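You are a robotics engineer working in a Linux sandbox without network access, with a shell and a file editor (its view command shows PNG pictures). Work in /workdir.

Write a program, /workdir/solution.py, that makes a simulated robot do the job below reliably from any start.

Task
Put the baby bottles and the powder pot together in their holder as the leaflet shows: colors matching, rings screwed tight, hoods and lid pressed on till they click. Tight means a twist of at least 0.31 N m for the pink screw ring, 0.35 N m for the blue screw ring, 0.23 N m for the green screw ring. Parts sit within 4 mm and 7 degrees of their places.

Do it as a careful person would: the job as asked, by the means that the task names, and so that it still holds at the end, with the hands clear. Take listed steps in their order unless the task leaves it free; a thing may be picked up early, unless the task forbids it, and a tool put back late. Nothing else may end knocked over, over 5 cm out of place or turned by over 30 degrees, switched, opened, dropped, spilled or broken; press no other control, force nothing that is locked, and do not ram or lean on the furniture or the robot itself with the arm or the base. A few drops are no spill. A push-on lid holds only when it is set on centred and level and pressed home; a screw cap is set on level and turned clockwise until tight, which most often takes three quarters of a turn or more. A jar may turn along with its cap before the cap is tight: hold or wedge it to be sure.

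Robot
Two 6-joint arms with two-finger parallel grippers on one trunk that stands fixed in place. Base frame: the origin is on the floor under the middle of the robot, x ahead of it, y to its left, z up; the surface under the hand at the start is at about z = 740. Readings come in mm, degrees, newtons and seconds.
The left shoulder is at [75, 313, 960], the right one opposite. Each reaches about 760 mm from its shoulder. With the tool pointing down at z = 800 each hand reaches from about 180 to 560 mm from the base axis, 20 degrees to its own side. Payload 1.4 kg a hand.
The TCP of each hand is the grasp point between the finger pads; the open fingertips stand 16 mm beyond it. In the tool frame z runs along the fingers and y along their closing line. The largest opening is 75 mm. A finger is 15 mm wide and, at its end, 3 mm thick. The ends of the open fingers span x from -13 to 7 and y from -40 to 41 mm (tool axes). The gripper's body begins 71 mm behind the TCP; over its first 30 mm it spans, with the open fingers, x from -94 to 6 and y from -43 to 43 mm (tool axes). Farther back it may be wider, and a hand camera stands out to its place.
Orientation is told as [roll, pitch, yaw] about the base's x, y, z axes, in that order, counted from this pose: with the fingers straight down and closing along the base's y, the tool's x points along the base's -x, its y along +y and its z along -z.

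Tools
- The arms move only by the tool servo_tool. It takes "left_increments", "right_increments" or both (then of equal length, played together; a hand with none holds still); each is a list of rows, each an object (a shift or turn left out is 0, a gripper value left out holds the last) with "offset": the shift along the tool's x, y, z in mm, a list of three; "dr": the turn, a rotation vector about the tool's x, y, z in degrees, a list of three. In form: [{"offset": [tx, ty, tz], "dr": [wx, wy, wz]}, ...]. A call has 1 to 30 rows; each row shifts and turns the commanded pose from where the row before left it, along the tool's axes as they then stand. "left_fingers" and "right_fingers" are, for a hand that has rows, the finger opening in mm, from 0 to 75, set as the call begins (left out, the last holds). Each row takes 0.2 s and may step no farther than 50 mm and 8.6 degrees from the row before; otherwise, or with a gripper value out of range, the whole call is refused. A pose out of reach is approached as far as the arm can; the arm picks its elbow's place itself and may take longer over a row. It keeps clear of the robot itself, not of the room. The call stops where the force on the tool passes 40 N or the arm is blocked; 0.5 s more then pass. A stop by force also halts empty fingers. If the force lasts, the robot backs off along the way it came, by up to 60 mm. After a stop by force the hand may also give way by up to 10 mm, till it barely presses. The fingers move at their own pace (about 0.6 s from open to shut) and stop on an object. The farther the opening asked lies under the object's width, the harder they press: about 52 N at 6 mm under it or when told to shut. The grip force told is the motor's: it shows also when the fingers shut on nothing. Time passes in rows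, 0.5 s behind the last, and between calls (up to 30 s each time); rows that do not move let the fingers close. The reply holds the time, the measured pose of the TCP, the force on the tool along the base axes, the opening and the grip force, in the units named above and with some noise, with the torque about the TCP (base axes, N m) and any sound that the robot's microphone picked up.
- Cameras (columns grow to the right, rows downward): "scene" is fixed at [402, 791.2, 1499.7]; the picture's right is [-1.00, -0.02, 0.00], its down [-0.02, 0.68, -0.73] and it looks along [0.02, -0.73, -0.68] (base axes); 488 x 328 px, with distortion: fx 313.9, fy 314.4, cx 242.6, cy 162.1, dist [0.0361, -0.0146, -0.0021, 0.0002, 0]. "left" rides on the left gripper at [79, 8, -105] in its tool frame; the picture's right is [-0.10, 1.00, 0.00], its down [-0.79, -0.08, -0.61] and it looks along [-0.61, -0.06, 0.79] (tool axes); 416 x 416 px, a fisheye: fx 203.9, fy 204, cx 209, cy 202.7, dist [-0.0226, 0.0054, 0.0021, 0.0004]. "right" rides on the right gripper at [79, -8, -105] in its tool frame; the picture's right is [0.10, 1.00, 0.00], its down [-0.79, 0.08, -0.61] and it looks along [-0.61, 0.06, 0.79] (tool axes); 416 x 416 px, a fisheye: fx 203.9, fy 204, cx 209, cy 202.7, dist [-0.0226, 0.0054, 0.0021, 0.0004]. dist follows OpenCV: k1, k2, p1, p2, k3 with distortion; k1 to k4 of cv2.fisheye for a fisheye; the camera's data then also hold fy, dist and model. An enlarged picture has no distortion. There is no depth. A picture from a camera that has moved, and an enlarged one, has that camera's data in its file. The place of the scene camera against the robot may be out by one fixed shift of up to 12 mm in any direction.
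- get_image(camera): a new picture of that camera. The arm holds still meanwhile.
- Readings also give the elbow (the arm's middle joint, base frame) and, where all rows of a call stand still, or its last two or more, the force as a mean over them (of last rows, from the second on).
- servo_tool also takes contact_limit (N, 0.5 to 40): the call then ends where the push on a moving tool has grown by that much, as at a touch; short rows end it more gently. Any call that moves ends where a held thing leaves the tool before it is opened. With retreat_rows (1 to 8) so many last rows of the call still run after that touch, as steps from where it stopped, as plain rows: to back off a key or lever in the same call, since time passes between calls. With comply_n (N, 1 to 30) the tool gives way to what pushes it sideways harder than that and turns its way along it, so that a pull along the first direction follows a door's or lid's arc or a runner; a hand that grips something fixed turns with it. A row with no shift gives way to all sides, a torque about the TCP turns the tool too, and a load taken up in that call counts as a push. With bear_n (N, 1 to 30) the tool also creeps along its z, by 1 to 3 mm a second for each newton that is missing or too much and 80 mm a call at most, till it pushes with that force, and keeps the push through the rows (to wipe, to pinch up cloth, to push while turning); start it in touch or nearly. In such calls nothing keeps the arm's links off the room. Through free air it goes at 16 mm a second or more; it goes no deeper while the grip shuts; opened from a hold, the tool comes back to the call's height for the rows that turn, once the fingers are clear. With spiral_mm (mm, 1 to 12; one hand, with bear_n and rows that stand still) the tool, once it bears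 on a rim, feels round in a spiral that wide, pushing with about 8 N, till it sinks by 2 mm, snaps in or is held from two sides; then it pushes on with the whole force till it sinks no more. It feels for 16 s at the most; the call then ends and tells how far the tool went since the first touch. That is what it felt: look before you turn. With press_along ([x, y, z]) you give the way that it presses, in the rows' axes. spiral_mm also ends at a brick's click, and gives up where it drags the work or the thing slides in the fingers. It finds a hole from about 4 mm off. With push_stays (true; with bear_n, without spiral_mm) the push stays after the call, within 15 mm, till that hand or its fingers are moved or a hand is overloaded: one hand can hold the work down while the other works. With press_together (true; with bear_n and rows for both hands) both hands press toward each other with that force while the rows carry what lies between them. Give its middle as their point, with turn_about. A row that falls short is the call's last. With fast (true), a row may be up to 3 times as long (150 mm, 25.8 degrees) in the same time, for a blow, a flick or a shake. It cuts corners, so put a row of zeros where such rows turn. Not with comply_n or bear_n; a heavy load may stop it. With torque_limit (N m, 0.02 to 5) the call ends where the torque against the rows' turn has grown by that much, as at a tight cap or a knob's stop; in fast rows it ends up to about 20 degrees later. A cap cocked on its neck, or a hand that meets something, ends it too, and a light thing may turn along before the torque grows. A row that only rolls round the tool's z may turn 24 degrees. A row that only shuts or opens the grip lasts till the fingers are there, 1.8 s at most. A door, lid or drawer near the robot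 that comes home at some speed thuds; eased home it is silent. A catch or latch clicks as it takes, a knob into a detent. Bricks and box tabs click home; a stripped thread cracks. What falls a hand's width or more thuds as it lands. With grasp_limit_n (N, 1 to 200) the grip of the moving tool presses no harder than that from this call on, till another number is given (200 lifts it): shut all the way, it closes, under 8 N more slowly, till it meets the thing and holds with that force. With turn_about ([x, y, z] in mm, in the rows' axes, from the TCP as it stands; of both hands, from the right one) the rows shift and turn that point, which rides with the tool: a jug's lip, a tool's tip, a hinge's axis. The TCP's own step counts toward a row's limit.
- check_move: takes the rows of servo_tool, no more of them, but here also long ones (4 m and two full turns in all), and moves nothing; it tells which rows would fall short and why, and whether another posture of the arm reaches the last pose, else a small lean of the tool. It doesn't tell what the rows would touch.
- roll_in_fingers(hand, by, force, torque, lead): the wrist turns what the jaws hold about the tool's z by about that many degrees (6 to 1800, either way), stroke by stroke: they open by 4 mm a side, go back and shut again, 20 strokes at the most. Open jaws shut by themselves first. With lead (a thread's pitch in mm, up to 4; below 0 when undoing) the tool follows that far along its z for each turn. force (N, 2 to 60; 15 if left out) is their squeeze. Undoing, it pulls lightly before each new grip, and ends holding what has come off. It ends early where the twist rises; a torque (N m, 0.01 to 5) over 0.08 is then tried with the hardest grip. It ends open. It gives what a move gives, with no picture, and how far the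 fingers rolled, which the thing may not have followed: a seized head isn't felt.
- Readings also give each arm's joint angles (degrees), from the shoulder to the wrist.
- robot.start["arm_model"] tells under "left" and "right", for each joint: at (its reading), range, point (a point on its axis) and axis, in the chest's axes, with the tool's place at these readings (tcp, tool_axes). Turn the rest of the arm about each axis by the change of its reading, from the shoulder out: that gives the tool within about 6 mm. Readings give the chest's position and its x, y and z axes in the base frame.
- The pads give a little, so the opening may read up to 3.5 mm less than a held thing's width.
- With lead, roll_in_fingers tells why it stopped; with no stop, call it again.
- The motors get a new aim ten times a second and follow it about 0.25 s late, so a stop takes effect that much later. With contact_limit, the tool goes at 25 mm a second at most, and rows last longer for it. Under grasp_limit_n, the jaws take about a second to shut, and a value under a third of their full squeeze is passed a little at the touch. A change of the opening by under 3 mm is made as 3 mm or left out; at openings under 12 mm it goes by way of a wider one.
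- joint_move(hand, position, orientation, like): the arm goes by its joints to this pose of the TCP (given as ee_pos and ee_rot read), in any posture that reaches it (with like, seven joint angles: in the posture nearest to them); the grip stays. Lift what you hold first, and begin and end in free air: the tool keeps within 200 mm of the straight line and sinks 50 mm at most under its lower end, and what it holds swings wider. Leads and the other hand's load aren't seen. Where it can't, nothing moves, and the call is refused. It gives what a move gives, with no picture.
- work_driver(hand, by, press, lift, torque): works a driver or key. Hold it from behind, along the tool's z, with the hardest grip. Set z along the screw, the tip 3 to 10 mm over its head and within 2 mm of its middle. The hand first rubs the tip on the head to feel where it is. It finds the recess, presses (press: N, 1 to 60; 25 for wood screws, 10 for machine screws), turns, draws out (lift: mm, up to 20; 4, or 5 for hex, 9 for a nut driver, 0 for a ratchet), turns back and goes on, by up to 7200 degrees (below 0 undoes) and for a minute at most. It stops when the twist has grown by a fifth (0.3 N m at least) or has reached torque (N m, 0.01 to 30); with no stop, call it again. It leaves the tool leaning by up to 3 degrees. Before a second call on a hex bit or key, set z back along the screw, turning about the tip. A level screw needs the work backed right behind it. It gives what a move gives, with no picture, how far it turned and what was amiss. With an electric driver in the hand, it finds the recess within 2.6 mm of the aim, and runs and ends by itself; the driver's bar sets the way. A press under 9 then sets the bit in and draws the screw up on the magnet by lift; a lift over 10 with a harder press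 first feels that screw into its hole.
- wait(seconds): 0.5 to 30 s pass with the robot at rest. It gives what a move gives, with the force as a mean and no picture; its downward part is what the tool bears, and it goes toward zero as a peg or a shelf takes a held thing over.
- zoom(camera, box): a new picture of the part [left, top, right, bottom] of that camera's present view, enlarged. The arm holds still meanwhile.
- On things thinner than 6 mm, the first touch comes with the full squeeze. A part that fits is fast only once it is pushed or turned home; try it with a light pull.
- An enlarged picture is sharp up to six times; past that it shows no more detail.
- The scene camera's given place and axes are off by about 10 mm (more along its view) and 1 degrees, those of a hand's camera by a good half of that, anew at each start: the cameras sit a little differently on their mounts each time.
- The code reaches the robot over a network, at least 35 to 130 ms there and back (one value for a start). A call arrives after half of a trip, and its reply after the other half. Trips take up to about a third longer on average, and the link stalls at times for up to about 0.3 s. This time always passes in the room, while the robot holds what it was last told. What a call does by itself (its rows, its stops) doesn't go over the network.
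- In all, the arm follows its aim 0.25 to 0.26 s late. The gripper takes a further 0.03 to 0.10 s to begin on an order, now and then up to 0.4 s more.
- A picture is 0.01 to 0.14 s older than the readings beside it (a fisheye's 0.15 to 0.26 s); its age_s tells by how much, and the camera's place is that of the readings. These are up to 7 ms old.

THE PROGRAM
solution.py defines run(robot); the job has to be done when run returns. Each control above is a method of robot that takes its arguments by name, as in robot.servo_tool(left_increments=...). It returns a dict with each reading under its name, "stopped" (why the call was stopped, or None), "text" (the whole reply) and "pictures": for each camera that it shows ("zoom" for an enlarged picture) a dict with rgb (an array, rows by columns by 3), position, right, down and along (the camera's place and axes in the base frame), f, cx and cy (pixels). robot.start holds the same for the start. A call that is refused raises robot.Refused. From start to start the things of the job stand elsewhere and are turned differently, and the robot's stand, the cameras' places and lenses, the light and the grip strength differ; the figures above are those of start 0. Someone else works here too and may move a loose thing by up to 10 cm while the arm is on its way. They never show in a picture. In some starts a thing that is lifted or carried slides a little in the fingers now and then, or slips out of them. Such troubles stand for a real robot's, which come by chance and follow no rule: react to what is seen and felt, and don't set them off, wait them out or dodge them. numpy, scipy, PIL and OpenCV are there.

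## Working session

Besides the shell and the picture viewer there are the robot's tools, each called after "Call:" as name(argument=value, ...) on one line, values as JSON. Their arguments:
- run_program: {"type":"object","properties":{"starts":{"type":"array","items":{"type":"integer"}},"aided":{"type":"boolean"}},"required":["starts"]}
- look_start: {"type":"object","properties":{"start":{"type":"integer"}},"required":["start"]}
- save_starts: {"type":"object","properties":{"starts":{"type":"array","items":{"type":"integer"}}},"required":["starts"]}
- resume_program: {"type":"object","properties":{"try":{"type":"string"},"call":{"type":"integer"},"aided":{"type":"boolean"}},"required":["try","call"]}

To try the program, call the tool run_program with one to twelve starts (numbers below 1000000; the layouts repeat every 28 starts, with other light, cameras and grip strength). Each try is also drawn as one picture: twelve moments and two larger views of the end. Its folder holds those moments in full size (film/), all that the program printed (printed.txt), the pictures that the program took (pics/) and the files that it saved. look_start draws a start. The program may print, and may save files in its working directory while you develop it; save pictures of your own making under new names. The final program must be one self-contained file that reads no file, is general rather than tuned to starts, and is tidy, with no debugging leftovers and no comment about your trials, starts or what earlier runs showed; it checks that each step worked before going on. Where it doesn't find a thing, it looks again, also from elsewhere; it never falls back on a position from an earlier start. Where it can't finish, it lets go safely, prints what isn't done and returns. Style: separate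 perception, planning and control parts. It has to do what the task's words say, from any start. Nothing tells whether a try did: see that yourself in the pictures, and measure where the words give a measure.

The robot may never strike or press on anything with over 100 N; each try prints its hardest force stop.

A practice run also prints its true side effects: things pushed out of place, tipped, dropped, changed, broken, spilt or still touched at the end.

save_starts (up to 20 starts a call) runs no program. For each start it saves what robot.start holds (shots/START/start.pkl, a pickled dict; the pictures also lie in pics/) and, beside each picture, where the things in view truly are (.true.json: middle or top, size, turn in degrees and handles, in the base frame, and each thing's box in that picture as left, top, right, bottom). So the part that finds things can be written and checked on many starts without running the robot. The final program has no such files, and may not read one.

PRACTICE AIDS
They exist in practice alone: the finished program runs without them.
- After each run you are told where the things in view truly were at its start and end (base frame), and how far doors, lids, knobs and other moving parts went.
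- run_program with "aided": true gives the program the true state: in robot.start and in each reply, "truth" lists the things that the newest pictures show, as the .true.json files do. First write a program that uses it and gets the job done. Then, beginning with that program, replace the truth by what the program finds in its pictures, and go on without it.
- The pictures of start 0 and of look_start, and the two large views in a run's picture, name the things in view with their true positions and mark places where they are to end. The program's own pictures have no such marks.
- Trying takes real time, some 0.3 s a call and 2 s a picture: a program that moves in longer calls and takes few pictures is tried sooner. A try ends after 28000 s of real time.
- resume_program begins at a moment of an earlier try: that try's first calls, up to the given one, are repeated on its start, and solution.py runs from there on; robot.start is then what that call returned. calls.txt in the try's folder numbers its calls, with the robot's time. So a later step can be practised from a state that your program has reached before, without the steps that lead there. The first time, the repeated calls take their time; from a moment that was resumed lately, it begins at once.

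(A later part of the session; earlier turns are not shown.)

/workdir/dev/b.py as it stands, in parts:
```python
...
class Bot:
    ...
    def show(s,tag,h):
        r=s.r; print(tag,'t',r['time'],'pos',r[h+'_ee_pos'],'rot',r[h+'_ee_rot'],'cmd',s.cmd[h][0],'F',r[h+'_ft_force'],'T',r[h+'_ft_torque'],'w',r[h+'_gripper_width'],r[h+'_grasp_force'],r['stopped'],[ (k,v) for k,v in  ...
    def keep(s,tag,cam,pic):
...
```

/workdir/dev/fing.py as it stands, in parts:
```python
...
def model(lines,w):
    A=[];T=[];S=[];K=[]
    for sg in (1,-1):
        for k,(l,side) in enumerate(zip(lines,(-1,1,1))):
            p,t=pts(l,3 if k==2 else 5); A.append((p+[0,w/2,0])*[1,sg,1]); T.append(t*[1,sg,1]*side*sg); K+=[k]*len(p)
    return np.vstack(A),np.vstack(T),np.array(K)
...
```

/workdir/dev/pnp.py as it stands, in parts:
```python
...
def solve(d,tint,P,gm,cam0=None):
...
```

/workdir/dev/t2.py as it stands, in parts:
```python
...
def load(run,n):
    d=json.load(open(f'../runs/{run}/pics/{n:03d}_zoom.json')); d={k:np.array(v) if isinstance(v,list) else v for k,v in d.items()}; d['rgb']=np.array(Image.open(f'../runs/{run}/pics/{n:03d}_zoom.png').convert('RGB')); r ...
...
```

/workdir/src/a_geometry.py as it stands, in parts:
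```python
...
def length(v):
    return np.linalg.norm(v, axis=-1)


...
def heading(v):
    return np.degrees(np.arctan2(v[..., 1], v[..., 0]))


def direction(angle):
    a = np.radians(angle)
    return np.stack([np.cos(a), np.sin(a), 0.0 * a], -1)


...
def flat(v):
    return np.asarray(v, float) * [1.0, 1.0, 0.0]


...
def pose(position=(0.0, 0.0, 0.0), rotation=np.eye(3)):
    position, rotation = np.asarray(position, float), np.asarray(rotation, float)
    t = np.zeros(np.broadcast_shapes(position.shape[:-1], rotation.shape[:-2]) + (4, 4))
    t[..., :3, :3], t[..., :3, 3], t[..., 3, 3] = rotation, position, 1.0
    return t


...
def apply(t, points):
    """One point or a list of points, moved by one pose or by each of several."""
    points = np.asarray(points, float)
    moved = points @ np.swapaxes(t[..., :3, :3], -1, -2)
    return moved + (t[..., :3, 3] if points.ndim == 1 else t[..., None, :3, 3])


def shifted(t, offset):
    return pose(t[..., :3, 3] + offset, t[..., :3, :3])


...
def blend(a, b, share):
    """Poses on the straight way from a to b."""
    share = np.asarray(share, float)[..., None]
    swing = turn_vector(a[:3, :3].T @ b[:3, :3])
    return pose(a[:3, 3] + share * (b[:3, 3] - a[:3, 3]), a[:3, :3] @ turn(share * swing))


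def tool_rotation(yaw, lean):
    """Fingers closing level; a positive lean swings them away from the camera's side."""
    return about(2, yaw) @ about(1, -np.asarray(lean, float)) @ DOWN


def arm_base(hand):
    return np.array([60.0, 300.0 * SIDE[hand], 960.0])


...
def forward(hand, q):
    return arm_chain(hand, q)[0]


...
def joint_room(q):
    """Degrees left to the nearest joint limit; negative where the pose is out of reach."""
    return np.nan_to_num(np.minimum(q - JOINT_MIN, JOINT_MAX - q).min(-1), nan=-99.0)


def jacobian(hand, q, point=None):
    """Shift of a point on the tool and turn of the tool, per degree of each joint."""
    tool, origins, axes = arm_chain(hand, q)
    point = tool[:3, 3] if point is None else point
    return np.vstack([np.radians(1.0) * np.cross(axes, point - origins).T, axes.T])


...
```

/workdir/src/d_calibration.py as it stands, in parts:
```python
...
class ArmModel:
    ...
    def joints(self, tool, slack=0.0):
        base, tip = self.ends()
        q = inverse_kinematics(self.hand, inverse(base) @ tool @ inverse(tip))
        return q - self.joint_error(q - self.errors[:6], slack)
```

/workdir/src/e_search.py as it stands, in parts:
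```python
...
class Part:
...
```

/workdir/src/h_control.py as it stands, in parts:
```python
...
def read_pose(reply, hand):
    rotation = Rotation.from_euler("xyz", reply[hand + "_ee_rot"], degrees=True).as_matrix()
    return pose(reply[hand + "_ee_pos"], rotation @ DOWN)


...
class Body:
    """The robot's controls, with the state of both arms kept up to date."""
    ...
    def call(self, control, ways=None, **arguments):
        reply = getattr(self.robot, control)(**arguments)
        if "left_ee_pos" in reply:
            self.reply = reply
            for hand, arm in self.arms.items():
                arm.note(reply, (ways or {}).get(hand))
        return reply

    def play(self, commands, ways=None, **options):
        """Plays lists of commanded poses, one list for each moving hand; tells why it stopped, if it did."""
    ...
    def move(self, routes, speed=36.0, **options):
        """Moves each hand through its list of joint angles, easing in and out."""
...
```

```bash
cd /workdir && cat src/e_search.py src/h_control.py exp/e6.py dev/lib.py dev/t7.py dev/build.sh
```

```text
# =============================================================================
# Perception: finding the parts
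# =============================================================================

BOTTLE_COLOURS = ("pink", "blue", "green")
KIT = ([("well", colour) for colour in WELL_ORDER]
       + [(kind, colour) for kind in ("bottle", "ring", "hood") for colour in BOTTLE_COLOURS]
       + [("pot", "cream"), ("lid", "yellow")] + 3 * [("vent", "teal"), ("teat", "amber")])

# The ways in which a part may rest: the tilt of its axis and the height of its origin over the table.
USUAL_RESTS = {"well": [(0, PLATE)], "vent": [(81, 3.6), (0, 10)]}


@dataclass(eq=False)
class Part:
    kind: str
    colour: str
    pose: np.ndarray
    score: float = 0.0

    @property
    def shape(self):
        return SHAPES[self.kind]

    @property
    def centre(self):
        return apply(self.pose, self.shape.centre)

    @property
    def axis(self):
        return self.pose[:3, 2]

    @property
    def name(self):
        return f"{self.colour} {self.kind}"


@dataclass
class Sighting:
    picture: Picture
    kind: str
    colour: str
    seen: np.ndarray
    score: float

    @property
    def part(self):
        return Part(self.kind, self.colour, self.picture.camera @ self.seen, self.score)


def silhouette(picture, shape, place, others=(), count=26):
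    """Pixels in and around a shape, which of them should bear its colour, and which lie on it at all."""
    middle = apply(place, shape.height / 2 * Z)
    corners = picture.pixels(apply(place, box([-shape.radius, shape.radius], [-shape.radius, shape.radius],
                                              [0, shape.height])))
    low, high = corners.min(0) - 2, corners.max(0) + 2
    pixels = np.stack(np.meshgrid(*np.linspace(low, high, count).T), -1).reshape(-1, 2)
    rays = picture.rays(pixels)
    t, segment = shape.hit(apply(inverse(place), picture.eye), rays @ place[:3, :3])
    on = np.isfinite(t)
    points = picture.eye + rays * np.where(on, t - 0.5, length(middle - picture.eye))[:, None]
    shown = picture.lens.covers(pixels) & ~picture.hidden(points, others)
    return pixels[shown], (on & shape.painted[segment])[shown], on[shown]


def overlap(picture, shape, colour, place, others=()):
    """How well the colour fills the shape's painted faces, and only those, from 0 to 1."""
    pixels, painted, on = silhouette(picture, shape, place, others, 40 if shape.height > 90 else 26)
    if painted.sum() < 6:
        return 0.0
    match = sample(picture.colour(colour), pixels[:, None])[:, 0]
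    stray = match[~painted] * np.where(on[~painted], 0.3, 1.0)
    return float(match[painted].sum() / (painted.sum() + stray.sum()))


def blobs(picture, colour):
    """Middle and area in mm2 of each patch of a colour that may be a thing on the table."""
    mask = (picture.colour(colour) > 0.5).astype(np.uint8)
    _, _, stats, middles = cv2.connectedComponentsWithStats(mask)
    for middle, count in zip(middles[1:], stats[1:, cv2.CC_STAT_AREA]):
        spot = picture.on_level(middle, TABLE + 30)
        if count >= 12 and 100 < spot[0] < 1000 and abs(spot[1]) < 950:
            yield middle, count * picture.pixel_size(spot) ** 2


def resting_guesses(picture, shape, middle, rests):
    """Poses in which the shape would put its colour at the given pixel."""
    for tilt, height in rests:
        for azimuth in range(0, 360, 15) if 0 < tilt < 180 else [0]:
            rest = pose((TABLE + height) * Z, about(2, azimuth) @ about(1, tilt))
            mark = apply(rest, shape.mark)
            spot = picture.on_level(middle, mark[2])
            bulge = 0.0 if shape.painted.all() or 0 < tilt < 180 else 0.75 * shape.radius
            yield shifted(rest, spot - mark + bulge * unit(flat(spot - picture.eye)))


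def judge(picture, kind, colour, guess, search, others=(), loose=6.0):
    """Fits a part near a guess and scores the fit."""
    shape = SHAPES[kind]
    lying = abs(guess[2, 2]) < 0.9
    fit = fit_shape(picture, shape, colour, guess, search, (30, 30, loose), 8.0 * lying, others)
    score = np.sqrt(fit.quality * overlap(picture, shape, colour, fit.pose, others)) * ramp(fit.share, 0.3, 0.7)
    return Sighting(picture, kind, colour, inverse(picture.camera) @ fit.pose, float(score))


def detect(picture, wanted, rests=USUAL_RESTS):
    """All that looks like one of the wanted (kind, colour) pairs."""
    found = []
    for colour in sorted({colour for _, colour in wanted}):
        for middle, area in blobs(picture, colour):
            for kind in sorted({kind for kind, own in wanted if own == colour}):
                shape = SHAPES[kind]
                if not 0.2 * shape.patch < area < 2.6 * shape.patch:
                    continue
                guesses = resting_guesses(picture, shape, middle, rests.get(kind, [(0, 0)]))
                rough, guess = max(((overlap(picture, shape, colour, g), g) for g in guesses), key=lambda v: v[0])
                if rough > 0.12:
                    found.append(judge(picture, kind, colour, guess, 14.0))
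    return [sighting for sighting in found if sighting.score > 0.3]


def calibrate(models, tracks):
    """Adjusts the arm models so that all sightings of each part agree; tracks holds a list for each part."""
    sightings = [(index, sighting) for index, track in enumerate(tracks) for sighting in track]
    owner = np.array([index for index, _ in sightings])
    hands = np.array([s.picture.model.hand for _, s in sightings])
    q, slack = (np.array([getattr(s.picture, key) for _, s in sightings]) for key in ("q", "slack"))
    seen = np.array([apply(s.seen, SHAPES[s.kind].centre) for _, s in sightings])
    distance = length(seen)[:, None]
    doubt = np.array([[2.0 if s.kind in ("teat", "vent", "well") else 1.0] for _, s in sightings])
    spots = np.array([np.median([s.part.centre for s in track], 0) for track in tracks])
    kinds = [track[0].kind for track in tracks]
    levels = np.array([TABLE + SHAPES[kind].centre[2] + PLATE * (kind == "well") for kind in kinds])
    loose = np.array([100.0 if kind == "vent" else 0.5 for kind in kinds])
    size = len(ArmModel.USUAL)

    def misfit(x):
        cameras, terms = np.zeros((len(seen), 4, 4)), []
        for k, model in enumerate(models):
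            own = hands == model.hand
            terms.append(x[k * size:(k + 1) * size])
            model.errors = model.USUAL + model.SPREAD * terms[-1]
            cameras[own] = model.tool(q[own], slack[own]) @ model.mount
        centres = spots + x[len(models) * size:].reshape(-1, 3)
        expected = rotated(np.swapaxes(cameras[:, :3, :3], 1, 2), centres[owner] - cameras[:, :3, 3])
        across = (unit(expected) - unit(seen)) * distance / (0.5 + 0.0015 * distance) / np.sqrt(doubt)
        deep = (length(expected)[:, None] / distance - 1) / (0.025 * doubt ** 2)
        return np.concatenate([across.ravel(), deep.ravel(), (centres[:, 2] - levels) / loose] + terms)

    x = np.concatenate([(m.errors - m.USUAL) / m.SPREAD for m in models] + [np.zeros(spots.size)])
    for loss, scale in (("soft_l1", 3.0), ("cauchy", 2.5)):
        x = least_squares(misfit, x, loss=loss, f_scale=scale, max_nfev=25, ftol=1e-4).x
    misses = misfit(x)[:seen.size]
    return float(np.median(np.abs(misses)))


def gather(sightings, wanted, radius, taken=()):
    """The best supported place for each wanted part, as lists of sightings; no two share a place."""
    centres = np.array([s.part.centre for s in sightings]).reshape(-1, 3)
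    groups = []
    for seed, centre in zip(sightings, centres):
        best = {}
        for other, near in zip(sightings, length((centres - centre)[:, :2]) < radius):
            rival = best.get(id(other.picture))
            if near and (other.kind, other.colour) == (seed.kind, seed.colour) and (not rival or other.score > rival.score):
                best[id(other.picture)] = other
        groups.append(list(best.values()))
    groups.sort(key=lambda group: -sum(s.score ** 3 for s in group))
    tracks, missing, taken = [], list(wanted), list(taken)
    for group in groups:
        centre = np.median([s.part.centre for s in group], 0)
        if (group[0].kind, group[0].colour) in missing and all(length(flat(centre - t)) > 28 for t in taken):
            missing.remove((group[0].kind, group[0].colour))
            tracks.append(group)
            taken.append(centre)
    return tracks


def merged(track):
    """One part out of its sightings."""
    parts = [sighting.part for sighting in track]
    weights = np.array([s.score ** 4 / length(s.seen[:3, 3]) ** 2 for s in track])
    axes = np.array([part.axis for part in parts])
    leader = max(axes, key=lambda axis: weights[angle_between(axes, axis) < 20].sum())
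    weights = weights * (angle_between(axes, leader) < 20)
    axis = unit(weights @ axes) if leader[2] < 0.9 else Z
    centre = weights @ np.array([part.centre for part in parts]) / weights.sum()
    place = pose(centre - parts[0].shape.centre[2] * axis, align(Z, axis))
    return Part(parts[0].kind, parts[0].colour, place, max(part.score for part in parts))


def neighbours(parts, part, reach=170.0):
    return [(other.shape, other.pose) for other in parts
            if other is not part and length(flat(other.centre - part.centre)) < reach]


def take_stock(pictures, sightings):
    """Calibrates the arms on the survey pictures and tells where the parts are."""
    models = list({id(picture.model): picture.model for picture in pictures}.values())
    single = [item for item in KIT if KIT.count(item) == 1]
    for wanted, radius, least in ((single, 60.0, 0.55), (KIT, 20.0, 0.5)):
        tracks = gather([s for s in sightings if s.score > least], wanted, radius)
        calibrate(models, [track for track in tracks if len(track) > 1])
        for picture in pictures:
            picture.locate()
    parts = [merged(track) for track in gather(sightings, KIT, 16.0)]
    tracks = []
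    for part in parts:
        near = [p for p in pictures if length(part.centre - p.eye) < 620 and p.lens.covers(p.pixels(part.centre))]
        again = [judge(p, part.kind, part.colour, part.pose, 5.0, neighbours(parts, part), 1.5) for p in near]
        tracks.append([sighting for sighting in again if sighting.score > 0.42])
    tracks = [track for track in tracks if len(track) > 1]
    misfit = calibrate(models, tracks)
    for picture in pictures:
        picture.locate()
    return [merged(track) for track in tracks], misfit, tracks


# =============================================================================
# Control
# =============================================================================

def read_pose(reply, hand):
    rotation = Rotation.from_euler("xyz", reply[hand + "_ee_rot"], degrees=True).as_matrix()
    return pose(reply[hand + "_ee_pos"], rotation @ DOWN)


def read_joints(reply, hand):
    """The joint angles, sharpened by the finer reading of the TCP."""
    q = np.delete(np.array(reply[hand + "_joint angles"], float), 2)
    told, reckoned = read_pose(reply, hand), forward(hand, q)
    miss = np.r_[told[:3, 3] - reckoned[:3, 3], turn_vector(told[:3, :3] @ reckoned[:3, :3].T)]
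    weight = 1 / np.array([0.1, 0.1, 0.1, 0.07, 0.07, 0.07])
    slope = weight[:, None] * jacobian(hand, q)
    return q + np.linalg.solve(slope.T @ slope + np.eye(6) / 0.06 ** 2, slope.T @ (weight * miss))


def rows_between(poses):
    steps = inverse(poses[:-1]) @ poses[1:]
    return [{"offset": step[:3, 3].tolist(), "dr": turn_vector(step[:3, :3]).tolist()} for step in steps]


class Arm:
    """One arm with its readings. Friction makes each joint trail its command, which is made up for here."""

    def __init__(self, body, hand):
        self.body, self.hand = body, hand
        reply = body.reply
        self.command = read_pose(reply, hand)
        self.model = ArmModel(hand, inverse(self.command) @ camera_pose(reply["pictures"][hand]))
        self.tint = wood_tint([reply["pictures"][hand]["rgb"]])
        self.q = read_joints(reply, hand)
        self.slack = np.zeros(6)
        self.trail = np.array([0.25, 0.7, 0.4, 0.55, 0.45, 0.5])
        self.droop = np.zeros(6)

    @property
    def tool(self):
        return self.model.tool(self.q, self.slack)

    @property
    def opening(self):
        return self.body.reply[self.hand + "_gripper_width"]

    @property
    def aim(self):
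        """The joint angles that the motors are now told to hold."""
        q = inverse_kinematics(self.hand, self.command)
        return np.where(np.isnan(q), self.q, q)

    def commands(self, path):
        """Commanded poses that lead the joints through the path, and the way that each joint last moves."""
        ways, way, turning = [], np.zeros(6), self.q.copy()
        for q in path:
            moved = (np.abs(q - turning) > 0.12) | ((q - turning) * way > 0)
            way = np.where(moved, np.sign(q - turning), way)
            turning = np.where(moved, q, turning)
            ways.append(way)
        aims = np.clip(path + self.droop + self.trail * np.array(ways), JOINT_MIN, JOINT_MAX)
        return forward(self.hand, aims), way

    def note(self, reply, way=None):
        q = read_joints(reply, self.hand)
        self.slack = np.clip(self.slack + (q - self.q) / 0.3, -1, 1)
        if way is not None:
            self.slack = np.where(way != 0, way, self.slack)
        self.q = q

    def learn(self, way):
        surprise = np.clip(self.aim - self.q - self.droop - self.trail * way, -0.8, 0.8) * (way != 0)
        self.droop += 0.15 * surprise
        self.trail = np.clip(self.trail + 0.15 * surprise * way, 0.1, 1.3)


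class Body:
    """The robot's controls, with the state of both arms kept up to date."""

    def __init__(self, robot):
        self.robot, self.reply = robot, robot.start
        self.arms = {hand: Arm(self, hand) for hand in SIDE}

    def call(self, control, ways=None, **arguments):
        reply = getattr(self.robot, control)(**arguments)
        if "left_ee_pos" in reply:
            self.reply = reply
            for hand, arm in self.arms.items():
                arm.note(reply, (ways or {}).get(hand))
        return reply

    def play(self, commands, ways=None, **options):
        """Plays lists of commanded poses, one list for each moving hand; tells why it stopped, if it did."""
        count = max(len(poses) for poses in commands.values())
        for first in range(0, count, 30):
            for hand, poses in commands.items():
                arm = self.arms[hand]
                part = poses[np.minimum(np.arange(first, min(first + 30, count)), len(poses) - 1)]
                options[hand + "_increments"] = rows_between(np.concatenate([arm.command[None], part]))
                arm.command = part[-1]
            stopped = self.call("servo_tool", ways, **options)["stopped"]
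            if stopped:
                for hand in commands:
                    self.arms[hand].command = read_pose(self.reply, hand)
                return stopped
        return None

    def move(self, routes, speed=36.0, **options):
        """Moves each hand through its list of joint angles, easing in and out."""
        commands, ways = {}, {}
        for hand, route in routes.items():
            arm = self.arms[hand]
            commands[hand], ways[hand] = arm.commands(paced(hand, np.vstack([arm.q, route]), speed))
        stopped = self.play(commands, ways, **options)
        if not stopped:
            for hand in routes:
                self.arms[hand].learn(ways[hand])
        return stopped


def paced(hand, route, speed):
    """Joint angles along a route, one set for each row of at most speed mm."""
    knots = np.linspace(0, len(route) - 1, 24 * (len(route) - 1) + 1)
    fine = np.stack([np.interp(knots, np.arange(len(route)), column) for column in route.T], 1)
    poses = forward(hand, fine)
    steps = inverse(poses[:-1]) @ poses[1:]
    cost = np.maximum(length(steps[:, :3, 3]), 6.0 * length(turn_vector(steps[:, :3, :3])))
    done = np.r_[0, np.cumsum(cost + 1e-6)]
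    count = int(np.ceil(done[-1] / speed))
    count += min(count - 1, 2)
    pace = np.minimum(np.minimum(np.arange(1, count + 1), np.arange(count, 0, -1)), 3.0)
    marks = np.cumsum(pace) / pace.sum() * done[-1]
    return np.stack([np.interp(marks, done, column) for column in fine.T], 1)

import pickle
np.set_printoptions(precision=2,suppress=True,linewidth=200)
# azimuth, reach of the TCP, height, lean of the wrist, roll
SURVEY=[(0,260,1000,8,0),(20,250,1000,8,70),(35,300,1015,14,0),(22,470,1025,24,-70),(15,470,1025,24,80),(0,460,1025,20,0),(-15,470,1025,24,-80),(-22,470,1025,24,70),(-35,300,1015,14,0),(-20,250,1000,8,-70)]
def spose(h,az,r,z,lean,roll):
    R=tool_rotation(az,lean)@about(2,roll); p=flat(arm_base(h))+r*direction(az)+z*Z
    return inverse_kinematics(h,pose(p,R))
def run(robot):
    b=Body(robot); L=[]
    def keep(h,tag,pic):
        a=b.arms[h]; L.append(dict(h=h,tag=tag,pic=pic,q=a.q,slack=a.slack,w=a.opening,aim=a.aim))
    for h in SIDE: keep(h,'start',robot.start['pictures'][h])
    for i,v in enumerate(SURVEY):
        Q={h:spose(h,*v) for h in SIDE}
        st=b.move({h:[Q[h]] for h in SIDE})
        if st: print(st)
        if i==0:
            for w in (75,24):
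                b.play({h:b.arms[h].command[None].repeat(3,0) for h in SIDE},left_fingers=w,right_fingers=w)
                for h in SIDE: keep(h,'finger',b.call('zoom',camera=h,box=[95,115,325,345])['pictures']['zoom'])
            b.play({h:b.arms[h].command[None].repeat(2,0) for h in SIDE},left_fingers=4,right_fingers=4)
        for h in SIDE: keep(h,'survey',b.call('get_image',camera=h)['pictures'][h]); L[-1]['goal']=Q[h]
    pickle.dump(L,open('log.pkl','wb'))
import glob,pickle,sys,json,time
for f in sorted(glob.glob('/workdir/src/[a-y]_*.py')): exec(compile(open(f).read(),f,'exec'))
np.set_printoptions(precision=2,suppress=True,linewidth=200)
from mont import mont
from PIL import Image
def campose(d): 
    M=np.c_[d['right'],d['down'],d['along']]; u,_,v=np.linalg.svd(M); return pose(d['position'],u@v)
def tint_of(rgb):
    f=cv2.GaussianBlur(rgb.astype(np.float32),(0,0),1); c=log_chroma(f)
    m=(c[...,0]>0.08)&(c[...,0]<0.45)&(c[...,1]<-0.15)&(c[...,1]>-.7)&(f.mean(2)>70)
    return np.median(c[m],axis=0)
def truth_parts(T):
    out=[]
    for t in T:
        n=t['name']; p=np.array(t['centre']); col=n.split()[0]; p0=np.array([p[0],p[1],t['foot_top_z'][0]])
        if 'holder' in n:
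            for i,c in enumerate(WELL_ORDER): out.append(('well',c,pose(p0+direction(t['yaw'])*(i-1.5)*WELL_PITCH+PLATE*Z)))
        elif 'baby' in n: out.append(('bottle',col,pose(p0)))
        elif 'ring' in n: out.append(('ring',col,pose(p0)))
        elif 'hood' in n: out.append(('hood',col,pose(p0)))
        elif 'teat' in n: out.append(('teat','amber',pose(p0)))
        elif 'pot' in n: out.append(('pot','cream',pose(p0)))
    return out
def draw(pic,items,k=2,img=None):
    im=cv2.resize(np.clip(pic.rgb,0,255).astype(np.uint8),None,fx=k,fy=k,interpolation=cv2.INTER_CUBIC) if img is None else img
    for sh,pl,txt in items:
        e=outline(pic,SHAPES[sh] if isinstance(sh,str) else sh,pl)
        for p,c in zip(e.pixels,e.coloured):
            x,y=(p+.5)*k-.5; cv2.circle(im,(int(round(x*8)),int(round(y*8))),6,(255,0,0) if c else (0,255,255),-1,cv2.LINE_AA,3)
        if len(e.pixels): cv2.putText(im,txt,tuple((e.pixels.min(0)*k).astype(int)),0,0.4,(255,255,0))
    return im
def things(s):
    seen={}
    for c in ('scene','left','right'):
        for t in json.load(open(f'/workdir/shots/{s%28}/pics/000_{c}.true.json'))['things']:
            seen[(t['name'],tuple(t['centre']))]=t
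    return list(seen.values())
def readq(r,h): return np.delete(np.array(r[h+'_joint angles'],float),2)
def readT(r,h): return pose(r[h+'_ee_pos'],Rotation.from_euler('xyz',r[h+'_ee_rot'],degrees=True).as_matrix()@DOWN)
class FakeArm: pass
def load_survey(s,run='011'):
    L=pickle.load(open(f'/workdir/runs/{run}_start{s}/log.pkl','rb')); pics=[]; arms={}
    for h in SIDE:
        l=[x for x in L if x['h']==h]; st=l[0]
        nominal=inverse(forward(h,st['q']))@camera_pose(st['pic'])
        a=FakeArm(); a.model=ArmModel(h,fit_mount(nominal,[(x['pic'],x['w']) for x in l if x['tag']=='finger'])); a.nominal=nominal
        a.tint=wood_tint([x['pic']['rgb'] for x in l if x['tag']=='survey']); arms[h]=a
        for x in l:
            if x['tag']=='survey' or x['tag']=='start':
                a.q,a.slack,a.opening=x['q'],x['slack'],x['w']; pics.append(Picture(x['pic'],a))
    return arms,pics
def truth_list(s):
    out=[(k,c,apply(p,SHAPES[k].centre)) for k,c,p in truth_parts(things(s))]
    for t in things(s):
        if 'vent' in t['name']: out.append(('vent','teal',np.array(t['centre'],float)))
    return out
from lib import *
for s in map(int,sys.argv[1:]):
    t0=time.time(); arms,pics=load_survey(s)
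    S=[x for p in pics for x in detect(p,KIT)]; t1=time.time()
    parts,mis,tracks=take_stock(pics,S); print('start',s,'time %.0f %.0f'%(t1-t0,time.time()-t1),'misfit %.2f'%mis,len(parts))
    for h,a in arms.items(): print('  ',h,a.model.errors[:6],a.model.errors[7:11],a.model.errors[12:17],a.model.errors[18:])
    T=truth_list(s); out=[]
    for p,t in zip(parts,tracks):
        c=p.centre if p.kind!='vent' else apply(p.pose,[0,0,50])
        d=min([c-x for k,cc,x in T if (k,cc)==(p.kind,p.colour)],key=length,default=None)
        out.append('%s n%d %.2f/%.2f %s'%(p.name,len(t),np.median([x.score for x in t]),p.score,c.round() if d is None else d.round().astype(int)))
    print('   '+'; '.join(sorted(out)))
    pickle.dump(({h:(a.model.errors,a.model.mount) for h,a in arms.items()},[(p.kind,p.colour,p.pose) for p in parts]),open(f'stock{s}.pkl','wb'))
#!/bin/bash
# usage: build.sh [extra files]
cd /workdir; cat src/[a-y]_*.py "$@" > solution.py; python3 -c "import ast;ast.parse(open('solution.py').read())" && wc -l solution.py
```

```bash
cd /workdir && ls shots/20/pics runs/011_start20 && cat dev/mont.py && python3 - <<'E'
import json
seen={}
for c in ('scene','left','right'):
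    for t in json.load(open(f'/workdir/shots/20/pics/000_{c}.true.json'))['things']:
        seen[(t['name'],tuple(t['centre']))]=t
for t in seen.values(): print({k:v for k,v in t.items() if k not in('box',)})
E
cat runs/011_start20/calls.txt | head -20; cat dev/o1.txt | head -30
```

```text
runs/011_start20:
calls.txt
film
film.png
log.pkl
pics
printed.txt
solution.py

shots/20/pics:
000_left.json
000_left.png
000_left.true.json
000_right.json
000_right.png
000_right.true.json
000_scene.json
000_scene.png
000_scene.true.json
import sys,pickle,numpy as np,cv2
from PIL import Image
def mont(ims,cols,out,scale=1):
    h=max(i.shape[0] for i in ims); w=max(i.shape[1] for i in ims)
    rows=(len(ims)+cols-1)//cols
    M=np.zeros((rows*h,cols*w,3),np.uint8)
    for k,i in enumerate(ims):
        M[(k//cols)*h:(k//cols)*h+i.shape[0],(k%cols)*w:(k%cols)*w+i.shape[1]]=i
    if scale!=1: M=cv2.resize(M,None,fx=scale,fy=scale,interpolation=cv2.INTER_CUBIC)
    Image.fromarray(M).save(out)
if __name__=='__main__':
    cam=sys.argv[1]; a,b=int(sys.argv[2]),int(sys.argv[3])
    ims=[]
    for s in range(a,b):
        d=pickle.load(open(f'shots/{s}/start.pkl','rb'))
        im=d['pictures'][cam]['rgb'].copy()
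        cv2.putText(im,str(s),(5,20),0,0.7,(255,255,0),2)
        ims.append(im)
        print(s,im.shape,d['pictures'][cam]['position'],d['pictures'][cam]['f'],d['left_ee_pos'],d['right_ee_pos'])
    mont(ims,4,f'view/m_{cam}_{a}.png')
{'name': 'bottle holder', 'centre': [393.0, -203.0, 757.0], 'size': [320.0, 80.0, 34.0], 'yaw': -89.0, 'tilt': 0, 'foot_top_z': [740.0, 774.0]}
{'name': 'pink baby bottle', 'centre': [376.0, 174.0, 796.0], 'size': [52.0, 51.0, 112.0], 'yaw': -142.0, 'tilt': 0, 'foot_top_z': [740.0, 852.0]}
{'name': 'vent tube', 'centre': [565.0, -282.0, 752.0], 'size': [35.0, 35.0, 100.0], 'yaw': -114.0, 'tilt': 81, 'foot_top_z': [723.0, 781.0]}
{'name': 'rubber teat', 'centre': [244.0, -109.0, 758.0], 'size': [35.0, 35.0, 36.0], 'yaw': 109.0, 'tilt': 0, 'foot_top_z': [740.0, 776.0]}
{'name': 'blue baby bottle', 'centre': [345.0, 16.0, 796.0], 'size': [52.0, 51.0, 112.0], 'yaw': -98.0, 'tilt': 0, 'foot_top_z': [740.0, 852.0]}
{'name': 'vent tube', 'centre': [441.0, -524.0, 756.0], 'size': [35.0, 35.0, 100.0], 'yaw': -123.0, 'tilt': 88, 'foot_top_z': [730.0, 783.0]}
{'name': 'rubber teat', 'centre': [389.0, -434.0, 758.0], 'size': [35.0, 35.0, 36.0], 'yaw': 12.0, 'tilt': 0, 'foot_top_z': [740.0, 776.0]}
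{'name': 'green baby bottle', 'centre': [290.0, 112.0, 796.0], 'size': [52.0, 51.0, 112.0], 'yaw': -101.0, 'tilt': 0, 'foot_top_z': [740.0, 852.0]}
{'name': 'vent tube', 'centre': [564.0, -497.0, 752.0], 'size': [35.0, 35.0, 100.0], 'yaw': -172.0, 'tilt': 81, 'foot_top_z': [719.0, 784.0]}
{'name': 'rubber teat', 'centre': [321.0, -574.0, 758.0], 'size': [35.0, 35.0, 36.0], 'yaw': -122.0, 'tilt': 0, 'foot_top_z': [740.0, 776.0]}
{'name': 'milk powder pot', 'centre': [515.0, -174.0, 770.0], 'size': [52.0, 52.0, 61.0], 'yaw': 19.0, 'tilt': 0, 'foot_top_z': [740.0, 801.0]}
{'name': 'pink screw ring', 'centre': [595.0, -593.0, 751.0], 'size': [52.0, 51.0, 22.0], 'yaw': 151.0, 'tilt': 0, 'foot_top_z': [740.0, 761.0]}
{'name': 'pink bottle hood', 'centre': [523.0, 172.0, 762.0], 'size': [52.0, 52.0, 45.0], 'yaw': -131.0, 'tilt': 0, 'foot_top_z': [740.0, 785.0]}
{'name': 'blue screw ring', 'centre': [308.0, -444.0, 751.0], 'size': [52.0, 51.0, 22.0], 'yaw': 37.0, 'tilt': 0, 'foot_top_z': [740.0, 761.0]}
{'name': 'blue bottle hood', 'centre': [266.0, 12.0, 762.0], 'size': [52.0, 52.0, 45.0], 'yaw': -115.0, 'tilt': 0, 'foot_top_z': [740.0, 785.0]}
{'name': 'green screw ring', 'centre': [272.0, -333.0, 751.0], 'size': [52.0, 51.0, 22.0], 'yaw': 86.0, 'tilt': 0, 'foot_top_z': [740.0, 761.0]}
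1 2.6 s servo_tool
2 3.7 s servo_tool
3 3.8 s zoom
4 3.8 s zoom
5 5.2 s servo_tool
6 5.2 s zoom
7 5.3 s zoom
8 6.5 s servo_tool
9 6.5 s get_image
10 6.5 s get_image
11 9.3 s servo_tool
12 9.4 s get_image
13 9.4 s get_image
14 13.4 s servo_tool
15 13.5 s get_image
16 13.5 s get_image
17 16.5 s servo_tool
18 16.5 s get_image
19 16.6 s get_image
20 23.0 s servo_tool
start 0 time 19 31 misfit 0.22 21
   left [0.06 0.72 0.35 0.89 0.7  1.45] [0.01 0.03 0.2  0.03] [ 4.11 -0.78  0.09  0.09 -1.25] [-0.54  0.56  0.52  0.05  0.04 -0.06]
   right [ 0.25 -0.36  0.33 -1.06  1.18 -2.39] [ 0.02  0.03  0.07 -0.  ] [-4.11  0.78 -1.98  0.01 -1.01] [-0.14  0.59  0.25 -0.29 -0.27 -0.08]
   amber teat n11 0.70/0.75 [ 0 -4 -1]; amber teat n7 0.62/0.77 [-8 -1 12]; amber teat n9 0.66/0.76 [-11  -3  15]; blue bottle n3 0.45/0.46 [ 2 -1 -2]; blue hood n11 0.73/0.81 [ 3  0 -5]; blue ring n11 0.68/0.79 [ 0 -3 -3]; blue well n13 0.65/0.77 [ 6 -3 -8]; cream pot n9 0.75/0.91 [-1  0  5]; green bottle n6 0.54/0.73 [ 1  0 -1]; green hood n4 0.93/0.95 [734. 340. 763.]; green ring n11 0.82/0.88 [ 0 -3  1]; green well n12 0.69/0.77 [ 7 -2 -8]; pink bottle n8 0.65/0.86 [1 0 0]; pink hood n9 0.92/0.94 [ 1  1 -5]; pink ring n13 0.86/0.90 [ 0 -2  4]; pink well n10 0.65/0.75 [-1 -1  3]; teal vent n11 0.63/0.80 [ 2 -2 -3]; teal vent n7 0.66/0.72 [ 2 -3 -2]; teal vent n8 0.59/0.72 [ 1 -1 -2]; yellow lid n11 0.92/0.96 [448. 198. 750.]; yellow well n10 0.62/0.69 [ 10  -4 -10]
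start 2 time 18 22 misfit 0.31 20
   left [-0.78  0.09  0.25  0.46 -0.77 -3.15] [0.03 0.01 0.22 0.06] [ 6.28  1.3   0.88 -0.05 -0.44] [-1.52  0.72 -0.32  0.08 -0.02 -0.  ]
   right [-0.35 -0.26 -0.74 -1.88 -2.34  0.77] [ 0.04 -0.03  0.36  0.04] [-6.27 -1.3  -2.36 -0.15 -0.35] [-0.49  1.18 -0.04 -0.2  -0.3  -0.05]
   amber teat n10 0.64/0.78 [ 5  4 -2]; amber teat n12 0.65/0.82 [ 1  4 10]; amber teat n8 0.69/0.77 [ 8  3 -9]; blue hood n11 0.71/0.78 [ 4  6 -6]; blue ring n11 0.78/0.84 [5 3 0]; blue well n13 0.60/0.68 [ 6  4 -7]; cream pot n11 0.59/0.79 [2 5 5]; green bottle n6 0.61/0.70 [1 5 2]; green hood n12 0.90/0.94 [324.  69. 763.]; green ring n9 0.82/0.88 [6 3 1]; green well n14 0.62/0.74 [ 6  4 -4]; pink bottle n3 0.53/0.56 [  2 -13  15]; pink hood n9 0.90/0.92 [ 2  7 -5]; pink ring n14 0.86/0.91 [2 4 7]; pink well n14 0.69/0.75 [1 5 8]; teal vent n12 0.67/0.81 [ 6  5 -3]; teal vent n8 0.61/0.84 [6 4 0]; teal vent n8 0.68/0.76 [ 8  4 -3]; yellow lid n11 0.94/0.96 [437. 375. 747.]; yellow well n12 0.56/0.66 [ 8  3 -6]
start 7 time 16 20 misfit 0.29 20
   left [ 0.51  0.38 -0.57 -1.75  0.47  0.84] [ 0.04 -0.11  0.04  0.05] [-4.28  1.25 -2.22 -0.08 -0.81] [-1.28  0.63  0.19  0.35 -0.3  -0.06]
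   right [ 0.27  0.08 -0.09  0.93  1.7   1.13] [ 0.01 -0.01  0.34  0.11] [ 4.28 -1.25 -1.56  0.11 -0.53] [-0.57  0.45 -0.34 -0.42 -0.37 -0.01]
   amber teat n8 0.58/0.71 [ 5 -5 -3]; amber teat n9 0.62/0.77 [ 0 -3  7]; amber teat n9 0.62/0.82 [ 0 -5  3]; blue hood n12 0.63/0.77 [ 8 -5 -7]; blue ring n9 0.78/0.87 [ 5 -7 -3]; blue well n3 0.52/0.53 [ 8 -4 -4]; cream pot n8 0.65/0.78 [ 2 -2  9]; green bottle n6 0.51/0.58 [-8 -4 13]; green hood n13 0.89/0.92 [505.  87. 762.]; green ring n8 0.76/0.87 [ 4 -5  0]; green well n6 0.71/0.77 [ 11  -7 -10]; pink bottle n6 0.69/0.70 [-3  4 11]; pink hood n10 0.89/0.92 [ 9 -1 -4]; pink ring n14 0.83/0.93 [ 2 -3  5]; pink well n3 0.67/0.73 [-2 -4  8]; teal vent n3 0.48/0.55 [ 3 -9  9]; teal vent n8 0.55/0.74 [ 4 -4 -4]; teal vent n9 0.50/0.72 [ 7 -4 -7]; yellow lid n11 0.90/0.95 [599. 107. 746.]; yellow well n7 0.52/0.64 [ 12  -7 -11]
start 8 time 16 18 misfit 0.25 21
   left [ 0.57 -0.16 -0.46  1.21  2.09 -2.21] [0.   0.05 0.08 0.09] [-3.89 -1.43 -0.95 -0.19 -0.27] [-0.06  0.59 -0.09  0.19 -0.15 -0.  ]
   right [ 0.34  0.24 -0.78  5.32  1.85  0.74] [-0.03 -0.19  0.21  0.09] [ 3.89  1.43 -9.91  0.01 -0.48] [-0.4   0.67  0.72  0.05 -0.3  -0.03]
   amber teat n12 0.59/0.82 [-9 -1 -6]; amber teat n7 0.62/0.76 [-10  -7  -9]; amber teat n8 0.71/0.84 [-12  -1   4]; blue bottle n3 0.48/0.48 [-13   1   7]; blue hood n11 0.68/0.72 [-9  1 -5]; blue ring n12 0.79/0.84 [-11  -2   1]; blue well n11 0.61/0.75 [-7 -3 -5]; cream pot n11 0.70/0.90 [-9  1  3]; green bottle n8 0.57/0.78 [-4 -4 -7]; green hood n12 0.85/0.94 [309. 212. 764.]; green ring n7 0.84/0.89 [-11  -2   3]; green well n12 0.68/0.74 [-7 -3 -7]; pink bottle n9 0.60/0.72 [-10   1   4]; pink hood n12 0.90/0.91 [-7  0 -4]; pink ring n12 0.82/0.88 [-11  -2   3]; pink well n12 0.71/0.75 [-11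   0   7]; teal vent n7 0.64/0.77 [-8 -6 -7]; teal vent n7 0.73/0.79 [-11  -3   0]; teal vent n9 0.75/0.79 [-11  -2  -3]; yellow lid n9 0.91/0.96 [495. 343. 749.]; yellow well n6 0.53/0.72 [ -1 -15 -16]
```

View /workdir/shots/20/pics/000_scene.png

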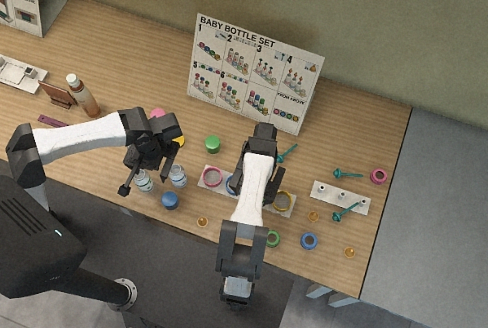

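```bash
cd /workdir && cat > exp/common.py <<'E'

import pickle,json
np.set_printoptions(precision=2,suppress=True,linewidth=200)
def things(s):
    seen={}
    for c in ('scene','left','right'):
        for t in json.load(open(f'/workdir/shots/{s%28}/pics/000_{c}.true.json'))['things']:
            seen[(t['name'],tuple(t['centre']))]=t
    return list(seen.values())
class Exp:
    def __init__(s,robot,start):
        s.b=b=Body(robot); s.L=[]; s.robot=robot
        cal,parts=pickle.load(open(f'/workdir/dev/stock{start}.pkl','rb'))
        s.parts=[Part(*p) for p in parts]; s.T=things(start)
        d=[]
        for p in s.parts:
            for t in s.T:
                if p.kind in('ring','hood') and p.colour in t['name'] and p.kind in t['name']: d.append(p.centre-t['centre'])
        s.gauge=flat(np.median(d,0)); print('gauge',s.gauge)
        for h,a in b.arms.items():
            a.model.errors,a.model.mount=cal[h]; a.model.errors[12:15]-=s.gauge
        for p in s.parts: p.pose=shifted(p.pose,-s.gauge)
    def at(s,name,near=None):
        l=[t for t in s.T if name in t['name']]
        if near is not None: l.sort(key=lambda t:length(np.array(t['centre'][:2])-near))
        return np.array(l[0]['centre'],float)
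    def show(s,h,tag):
        a=s.b.arms[h]; r=s.b.reply; T=a.tool
        print('%-10s t=%.1f'%(tag,r['time']),T[:3,3].round(1),'z',T[:3,2].round(3),'F',r.get(h+'_mean force',r[h+'_ft_force']),'M',r[h+'_ft_torque'],'w',a.opening,r[h+'_grasp_force'],r.get('stopped'),r.get('sound'))
    def line(s,h,T,speed=30,**o):
        a=s.b.arms[h]; q=a.model.joints(blend(a.tool,T,np.linspace(0,1,6)[1:]))
        assert joint_room(q).min()>-1,(q,T)
        return s.b.move({h:q},speed,**o)
    def go(s,h,T,speed=36,**o):
        a=s.b.arms[h]; q=a.model.joints(T); assert joint_room(q)>-1,(q,T)
        return s.b.move({h:[q]},speed,**o)
    def hold(s,h,n=2,**o):
        return s.b.play({h:s.b.arms[h].command[None].repeat(n,0)},**o)
    def fingers(s,h,w,n=3,**o):
        s.hold(h,n,**{h+'_fingers':w},**o)
    def nudge(s,h,point,local=np.zeros(3),tol=0.7):
        a=s.b.arms[h]
        for k in range(5):
            now=apply(a.tool,local); e=(point-now)[:2]
            if length(e)<tol: break
            J=jacobian(h,a.q,apply(forward(h,a.q),local))[:2,3:5]
            dq=np.zeros(6); dq[3:5]=np.linalg.solve(J,e)
            way=np.sign(dq)*(np.abs(dq)>0.12)
            aim=np.where(way!=0,a.q+dq+a.droop+a.trail*way,a.aim); q0=a.q
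            s.b.play({h:forward(h,aim)[None]},{h:way})
            print('    nudge',e,dq[3:5],(a.q-q0))
    def pic(s,h,tag,box=None):
        a=s.b.arms[h]
        r=s.b.call('zoom',camera=h,box=box) if box else s.b.call('get_image',camera=h)
        d=r['pictures']['zoom' if box else h]
        s.L.append(dict(h=h,tag=tag,pic=d,q=a.q,slack=a.slack,w=a.opening,truth=r.get('truth'),errors=a.model.errors,mount=a.model.mount,tint=a.tint)); pickle.dump(s.L,open('log.pkl','wb'))
        return r
    def truth(s,*names):
        r=s.b.call('get_image',camera='scene'); s.tell(r,*names)
    def tell(s,r,*names):
        T=r.get('truth') or []
        if isinstance(T,dict): T=T.get('things',T)
        for t in T:
            if any(n in t['name'] for n in names): print('     *',t['name'],t['centre'],'yaw',t['yaw'],'tilt',t['tilt'])
    def down(s,h,p,yaw=None,lean=0):
        if yaw is None: yaw=heading(p-arm_base(h))
        return pose(p,tool_rotation(yaw,lean))
    def resync(s,h):
        a=s.b.arms[h]; r=s.b.reply; T=read_pose(r,h); q0=a.q
        r=s.b.call('joint_move',hand=h,position=r[h+'_ee_pos'],orientation=r[h+'_ee_rot'],like=r[h+'_joint angles']); a.command=T
        print('   resync',a.q-q0,r['time'])
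    def pick(s,h,p,w=75,yaw=None,lean=0,grip=30,up=60,top=960):
        T=s.down(h,p,yaw,lean); a=s.b.arms[h]
        s.go(h,shifted(T,(top-p[2])*Z),**{h+'_fingers':w})
        s.line(h,shifted(T,up*Z)); s.line(h,T,15); s.nudge(h,p); s.show(h,'at')
        s.fingers(h,0,6,grasp_limit_n=grip); s.show(h,'shut')
        s.line(h,shifted(T,(top-p[2])*Z)); s.show(h,'lifted')
E
cat > exp/p1.py <<'E'
def run(robot):
    e=Exp(robot,20); h='right'; a=e.b.arms[h]
    e.go('left',e.down('left',np.array([200,480,1000.])))
    B=e.at('blue baby'); H=e.at('holder'); W=H+direction(-89)*(-40); W[2]=748
    e.pick(h,np.array([B[0],B[1],740+104.]),w=60,top=930,up=40)
    e.tell(e.pic(h,'bottle held'),'blue baby')
    T=e.down(h,W+104*Z)
    e.go(h,shifted(T,70*Z)); e.line(h,shifted(T,34*Z),15); e.nudge(h,W,np.array([0,0,104.])); e.show(h,'over')
    e.tell(e.pic(h,'bottle over'),'blue baby','holder')
    st=e.line(h,shifted(a.tool,-40*Z),5,contact_limit=6); e.show(h,'down'); print(e.b.reply['text'])
    e.tell(e.pic(h,'bottle in'),'blue baby','holder')
    e.hold(h,10,bear_n=12); e.show(h,'bear'); print(e.b.reply['text'])
    e.tell(e.pic(h,'bottle borne'),'blue baby','holder')
    e.hold(h,3); e.show(h,'still')
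    e.resync(h); e.show(h,'resync')
    # does it turn in the well?
    r=e.b.call('servo_tool',right_increments=[{'dr':[0,0,5]}]*6,torque_limit=0.5); e.show(h,'twist'); print(r['text'])
    e.tell(e.pic(h,'twisted'),'blue baby','holder')
    r=e.b.call('servo_tool',right_increments=[{'dr':[0,0,0]}]*8+[{'dr':[0,0,5]}]*6,torque_limit=0.5,bear_n=25); e.show(h,'twist25'); print(r['text'])
    e.tell(e.pic(h,'twisted2'),'blue baby','holder')
    e.resync(h)
    e.fingers(h,60); e.line(h,shifted(a.tool,70*Z)); e.show(h,'up')
    e.tell(e.pic(h,'after'),'blue baby','holder')
E
dev/build.sh exp/common.py exp/p1.py
```

```text
1122 solution.py
```

Call:
run_program(starts=[20], aided=true)

```text
start 20: the program ran to its end; ended at 40 s after 32 calls; force stops 0; side effects: none; picture: runs/012_start20/film.png
truly, at the start (base frame, mm): bottle holder middle [393.0, -203.0, 757.0], turned -89.0 degrees; pink baby bottle middle [376.0, 174.0, 796.0], turned -142.0 degrees; vent tube middle [565.0, -282.0, 752.0], turned -114.0 degrees; rubber teat middle [244.0, -109.0, 758.0], turned 109.0 degrees; blue baby bottle middle [345.0, 16.0, 796.0], turned -98.0 degrees; vent tube middle [441.0, -524.0, 756.0], turned -123.0 degrees; rubber teat middle [389.0, -434.0, 758.0], turned 12.0 degrees; green baby bottle middle [290.0, 112.0, 796.0], turned -101.0 degrees; vent tube middle [564.0, -497.0, 752.0], turned -172.0 degrees; rubber teat middle [321.0, -574.0, 758.0], turned -122.0 degrees; milk powder pot middle [515.0, -174.0, 770.0], turned 19.0 degrees; pink screw ring middle [595.0, -593.0, 751.0], turned 151.0 degrees; pink bottle hood middle [523.0, 172.0, 762.0], turned -131.0 degrees; blue screw ring middle [308.0, -444.0, 751.0], turned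 37.0 degrees; blue bottle hood middle [266.0, 12.0, 762.0], turned -115.0 degrees; green screw ring middle [272.0, -333.0, 751.0], turned 86.0 degrees
truly, at the end (base frame, mm): bottle holder middle [393.0, -203.0, 757.0], turned -89.0 degrees; pink baby bottle middle [376.0, 174.0, 796.0], turned -142.0 degrees; vent tube middle [565.0, -282.0, 752.0], turned -114.0 degrees; rubber teat middle [244.0, -109.0, 758.0], turned 109.0 degrees; blue baby bottle middle [392.0, -163.0, 804.0], turned -178.0 degrees; vent tube middle [441.0, -524.0, 756.0], turned -123.0 degrees; rubber teat middle [389.0, -434.0, 758.0], turned 12.0 degrees; green baby bottle middle [290.0, 112.0, 796.0], turned -101.0 degrees; vent tube middle [564.0, -497.0, 752.0], turned -172.0 degrees; rubber teat middle [321.0, -574.0, 758.0], turned -122.0 degrees; milk powder pot middle [515.0, -174.0, 770.0], turned 19.0 degrees; pink screw ring middle [595.0, -593.0, 751.0], turned 151.0 degrees; pink bottle hood middle [523.0, 172.0, 762.0], turned -131.0 degrees; blue screw ring middle [308.0, -444.0, 751.0], turned 37.0 degrees; blue bottle hood middle [266.0, 12.0, 762.0], turned -115.0 degrees; green screw ring middle [272.0, -333.0, 751.0], turned 86.0 degrees
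ne None
   resync [-0.01 -0.12 -0.08  0.36 -0.01  0.04] 30.8
resync     t=30.8 [ 391.3 -163.5  848.7] z [-0.   -0.01 -1.  ] F [0.7, 0.6, -0.9] M [-0.05, 0.02, -0.01] w 51.2 26.9 None None
twist      t=32.6 [ 391.3 -160.9  848.2] z [-0.01 -0.01 -1.  ] F [-0.3, 0.0, -0.6] M [-0.02, 0.04, 0.06] w 51.2 27.2 None None
time: 32.6
left_ee_pos: [191.2, 478.1, 999.7]
left_ee_rot: [2.0, 0.5, 49.0]
left_ft_force: [0.7, -1.1, -0.8]
left_ft_torque: [-0.01, 0.02, 0.02]
left_gripper_width: 74.9
left_grasp_force: 0.0
left_joint angles: [-51.6, -1.1, 0.0, 101.3, 80.2, 92.0, -2.6]
left_elbow: [69.0, 312.1, 1223.9]
right_ee_pos: [389.7, -160.2, 846.1]
right_ee_rot: [-0.4, -0.3, -6.1]
right_ft_force: [-0.3, 0.0, -0.6]
right_ft_torque: [-0.02, 0.04, 0.06]
right_gripper_width: 51.2
right_grasp_force: 27.2
right_joint angles: [20.1, 32.9, 0.0, 93.0, 54.0, 90.5, 26.2]
right_elbow: [213.0, -244.2, 1182.0]
right joints allow a turn about the tool's z of: [90.0, -150.0]
chest position: [-0.1, -0.2, 960.1]
chest axes: [[1.0, 0.0, 0.0], [0.0, 1.0, 0.0], [0.0, 0.0, 1.0]]
     * bottle holder [393.0, -203.0, 757.0] yaw -89.0 tilt 0
     * blue baby bottle [391.0, -162.0, 804.0] yaw -153.0 tilt 1
twist25    t=36.4 [ 393.4 -160.3  832.4] z [ 0.01  0.01 -1.  ] F [-1.5, -2.5, 20.6] M [-0.35, 0.22, 0.16] w 51.5 28.8 None None
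time: 36.4
left_ee_pos: [191.3, 478.1, 999.7]
left_ee_rot: [2.0, 0.5, 49.0]
left_ft_force: [-0.8, -0.4, 0.7]
left_ft_torque: [0.02, 0.0, -0.02]
left_gripper_width: 74.9
left_grasp_force: 0.1
left_joint angles: [-51.6, -1.1, 0.0, 101.3, 80.2, 92.0, -2.6]
left_elbow: [69.0, 312.1, 1223.9]
right_ee_pos: [391.1, -159.5, 830.6]
right_ee_rot: [1.0, -0.3, -34.8]
right_ft_force: [-1.5, -2.5, 20.6]
right_ft_torque: [-0.35, 0.22, 0.16]
right_gripper_width: 51.5
right_grasp_force: 28.8
right_joint angles: [17.3, 31.1, 0.0, 99.8, 48.1, 89.6, 52.1]
right_elbow: [209.1, -253.9, 1186.0]
right joints allow a turn about the tool's z of: [60.0, -180.0]
chest position: [-0.3, -0.2, 960.1]
chest axes: [[1.0, 0.0, 0.0003], [0.0, 1.0, -0.0001], [-0.0003, 0.0001, 1.0]]
     * bottle holder [393.0, -203.0, 757.0] yaw -89.0 tilt 0
     * blue baby bottle [392.0, -162.0, 804.0] yaw -177.0 tilt 0
   resync [-0.11 -0.33 -0.08  0.43 -0.12 -0.21] 37.3
up         t=40.2 [ 393.3 -161.1  903.6] z [ 0.    0.01 -1.  ] F [0.9, -0.6, -1.5] M [-0.02, 0.0, -0.02] w 60.5 0.1 None None
     * bottle holder [393.0, -203.0, 757.0] yaw -89.0 tilt 0
     * blue baby bottle [392.0, -163.0, 804.0] yaw -178.0 tilt 0
```

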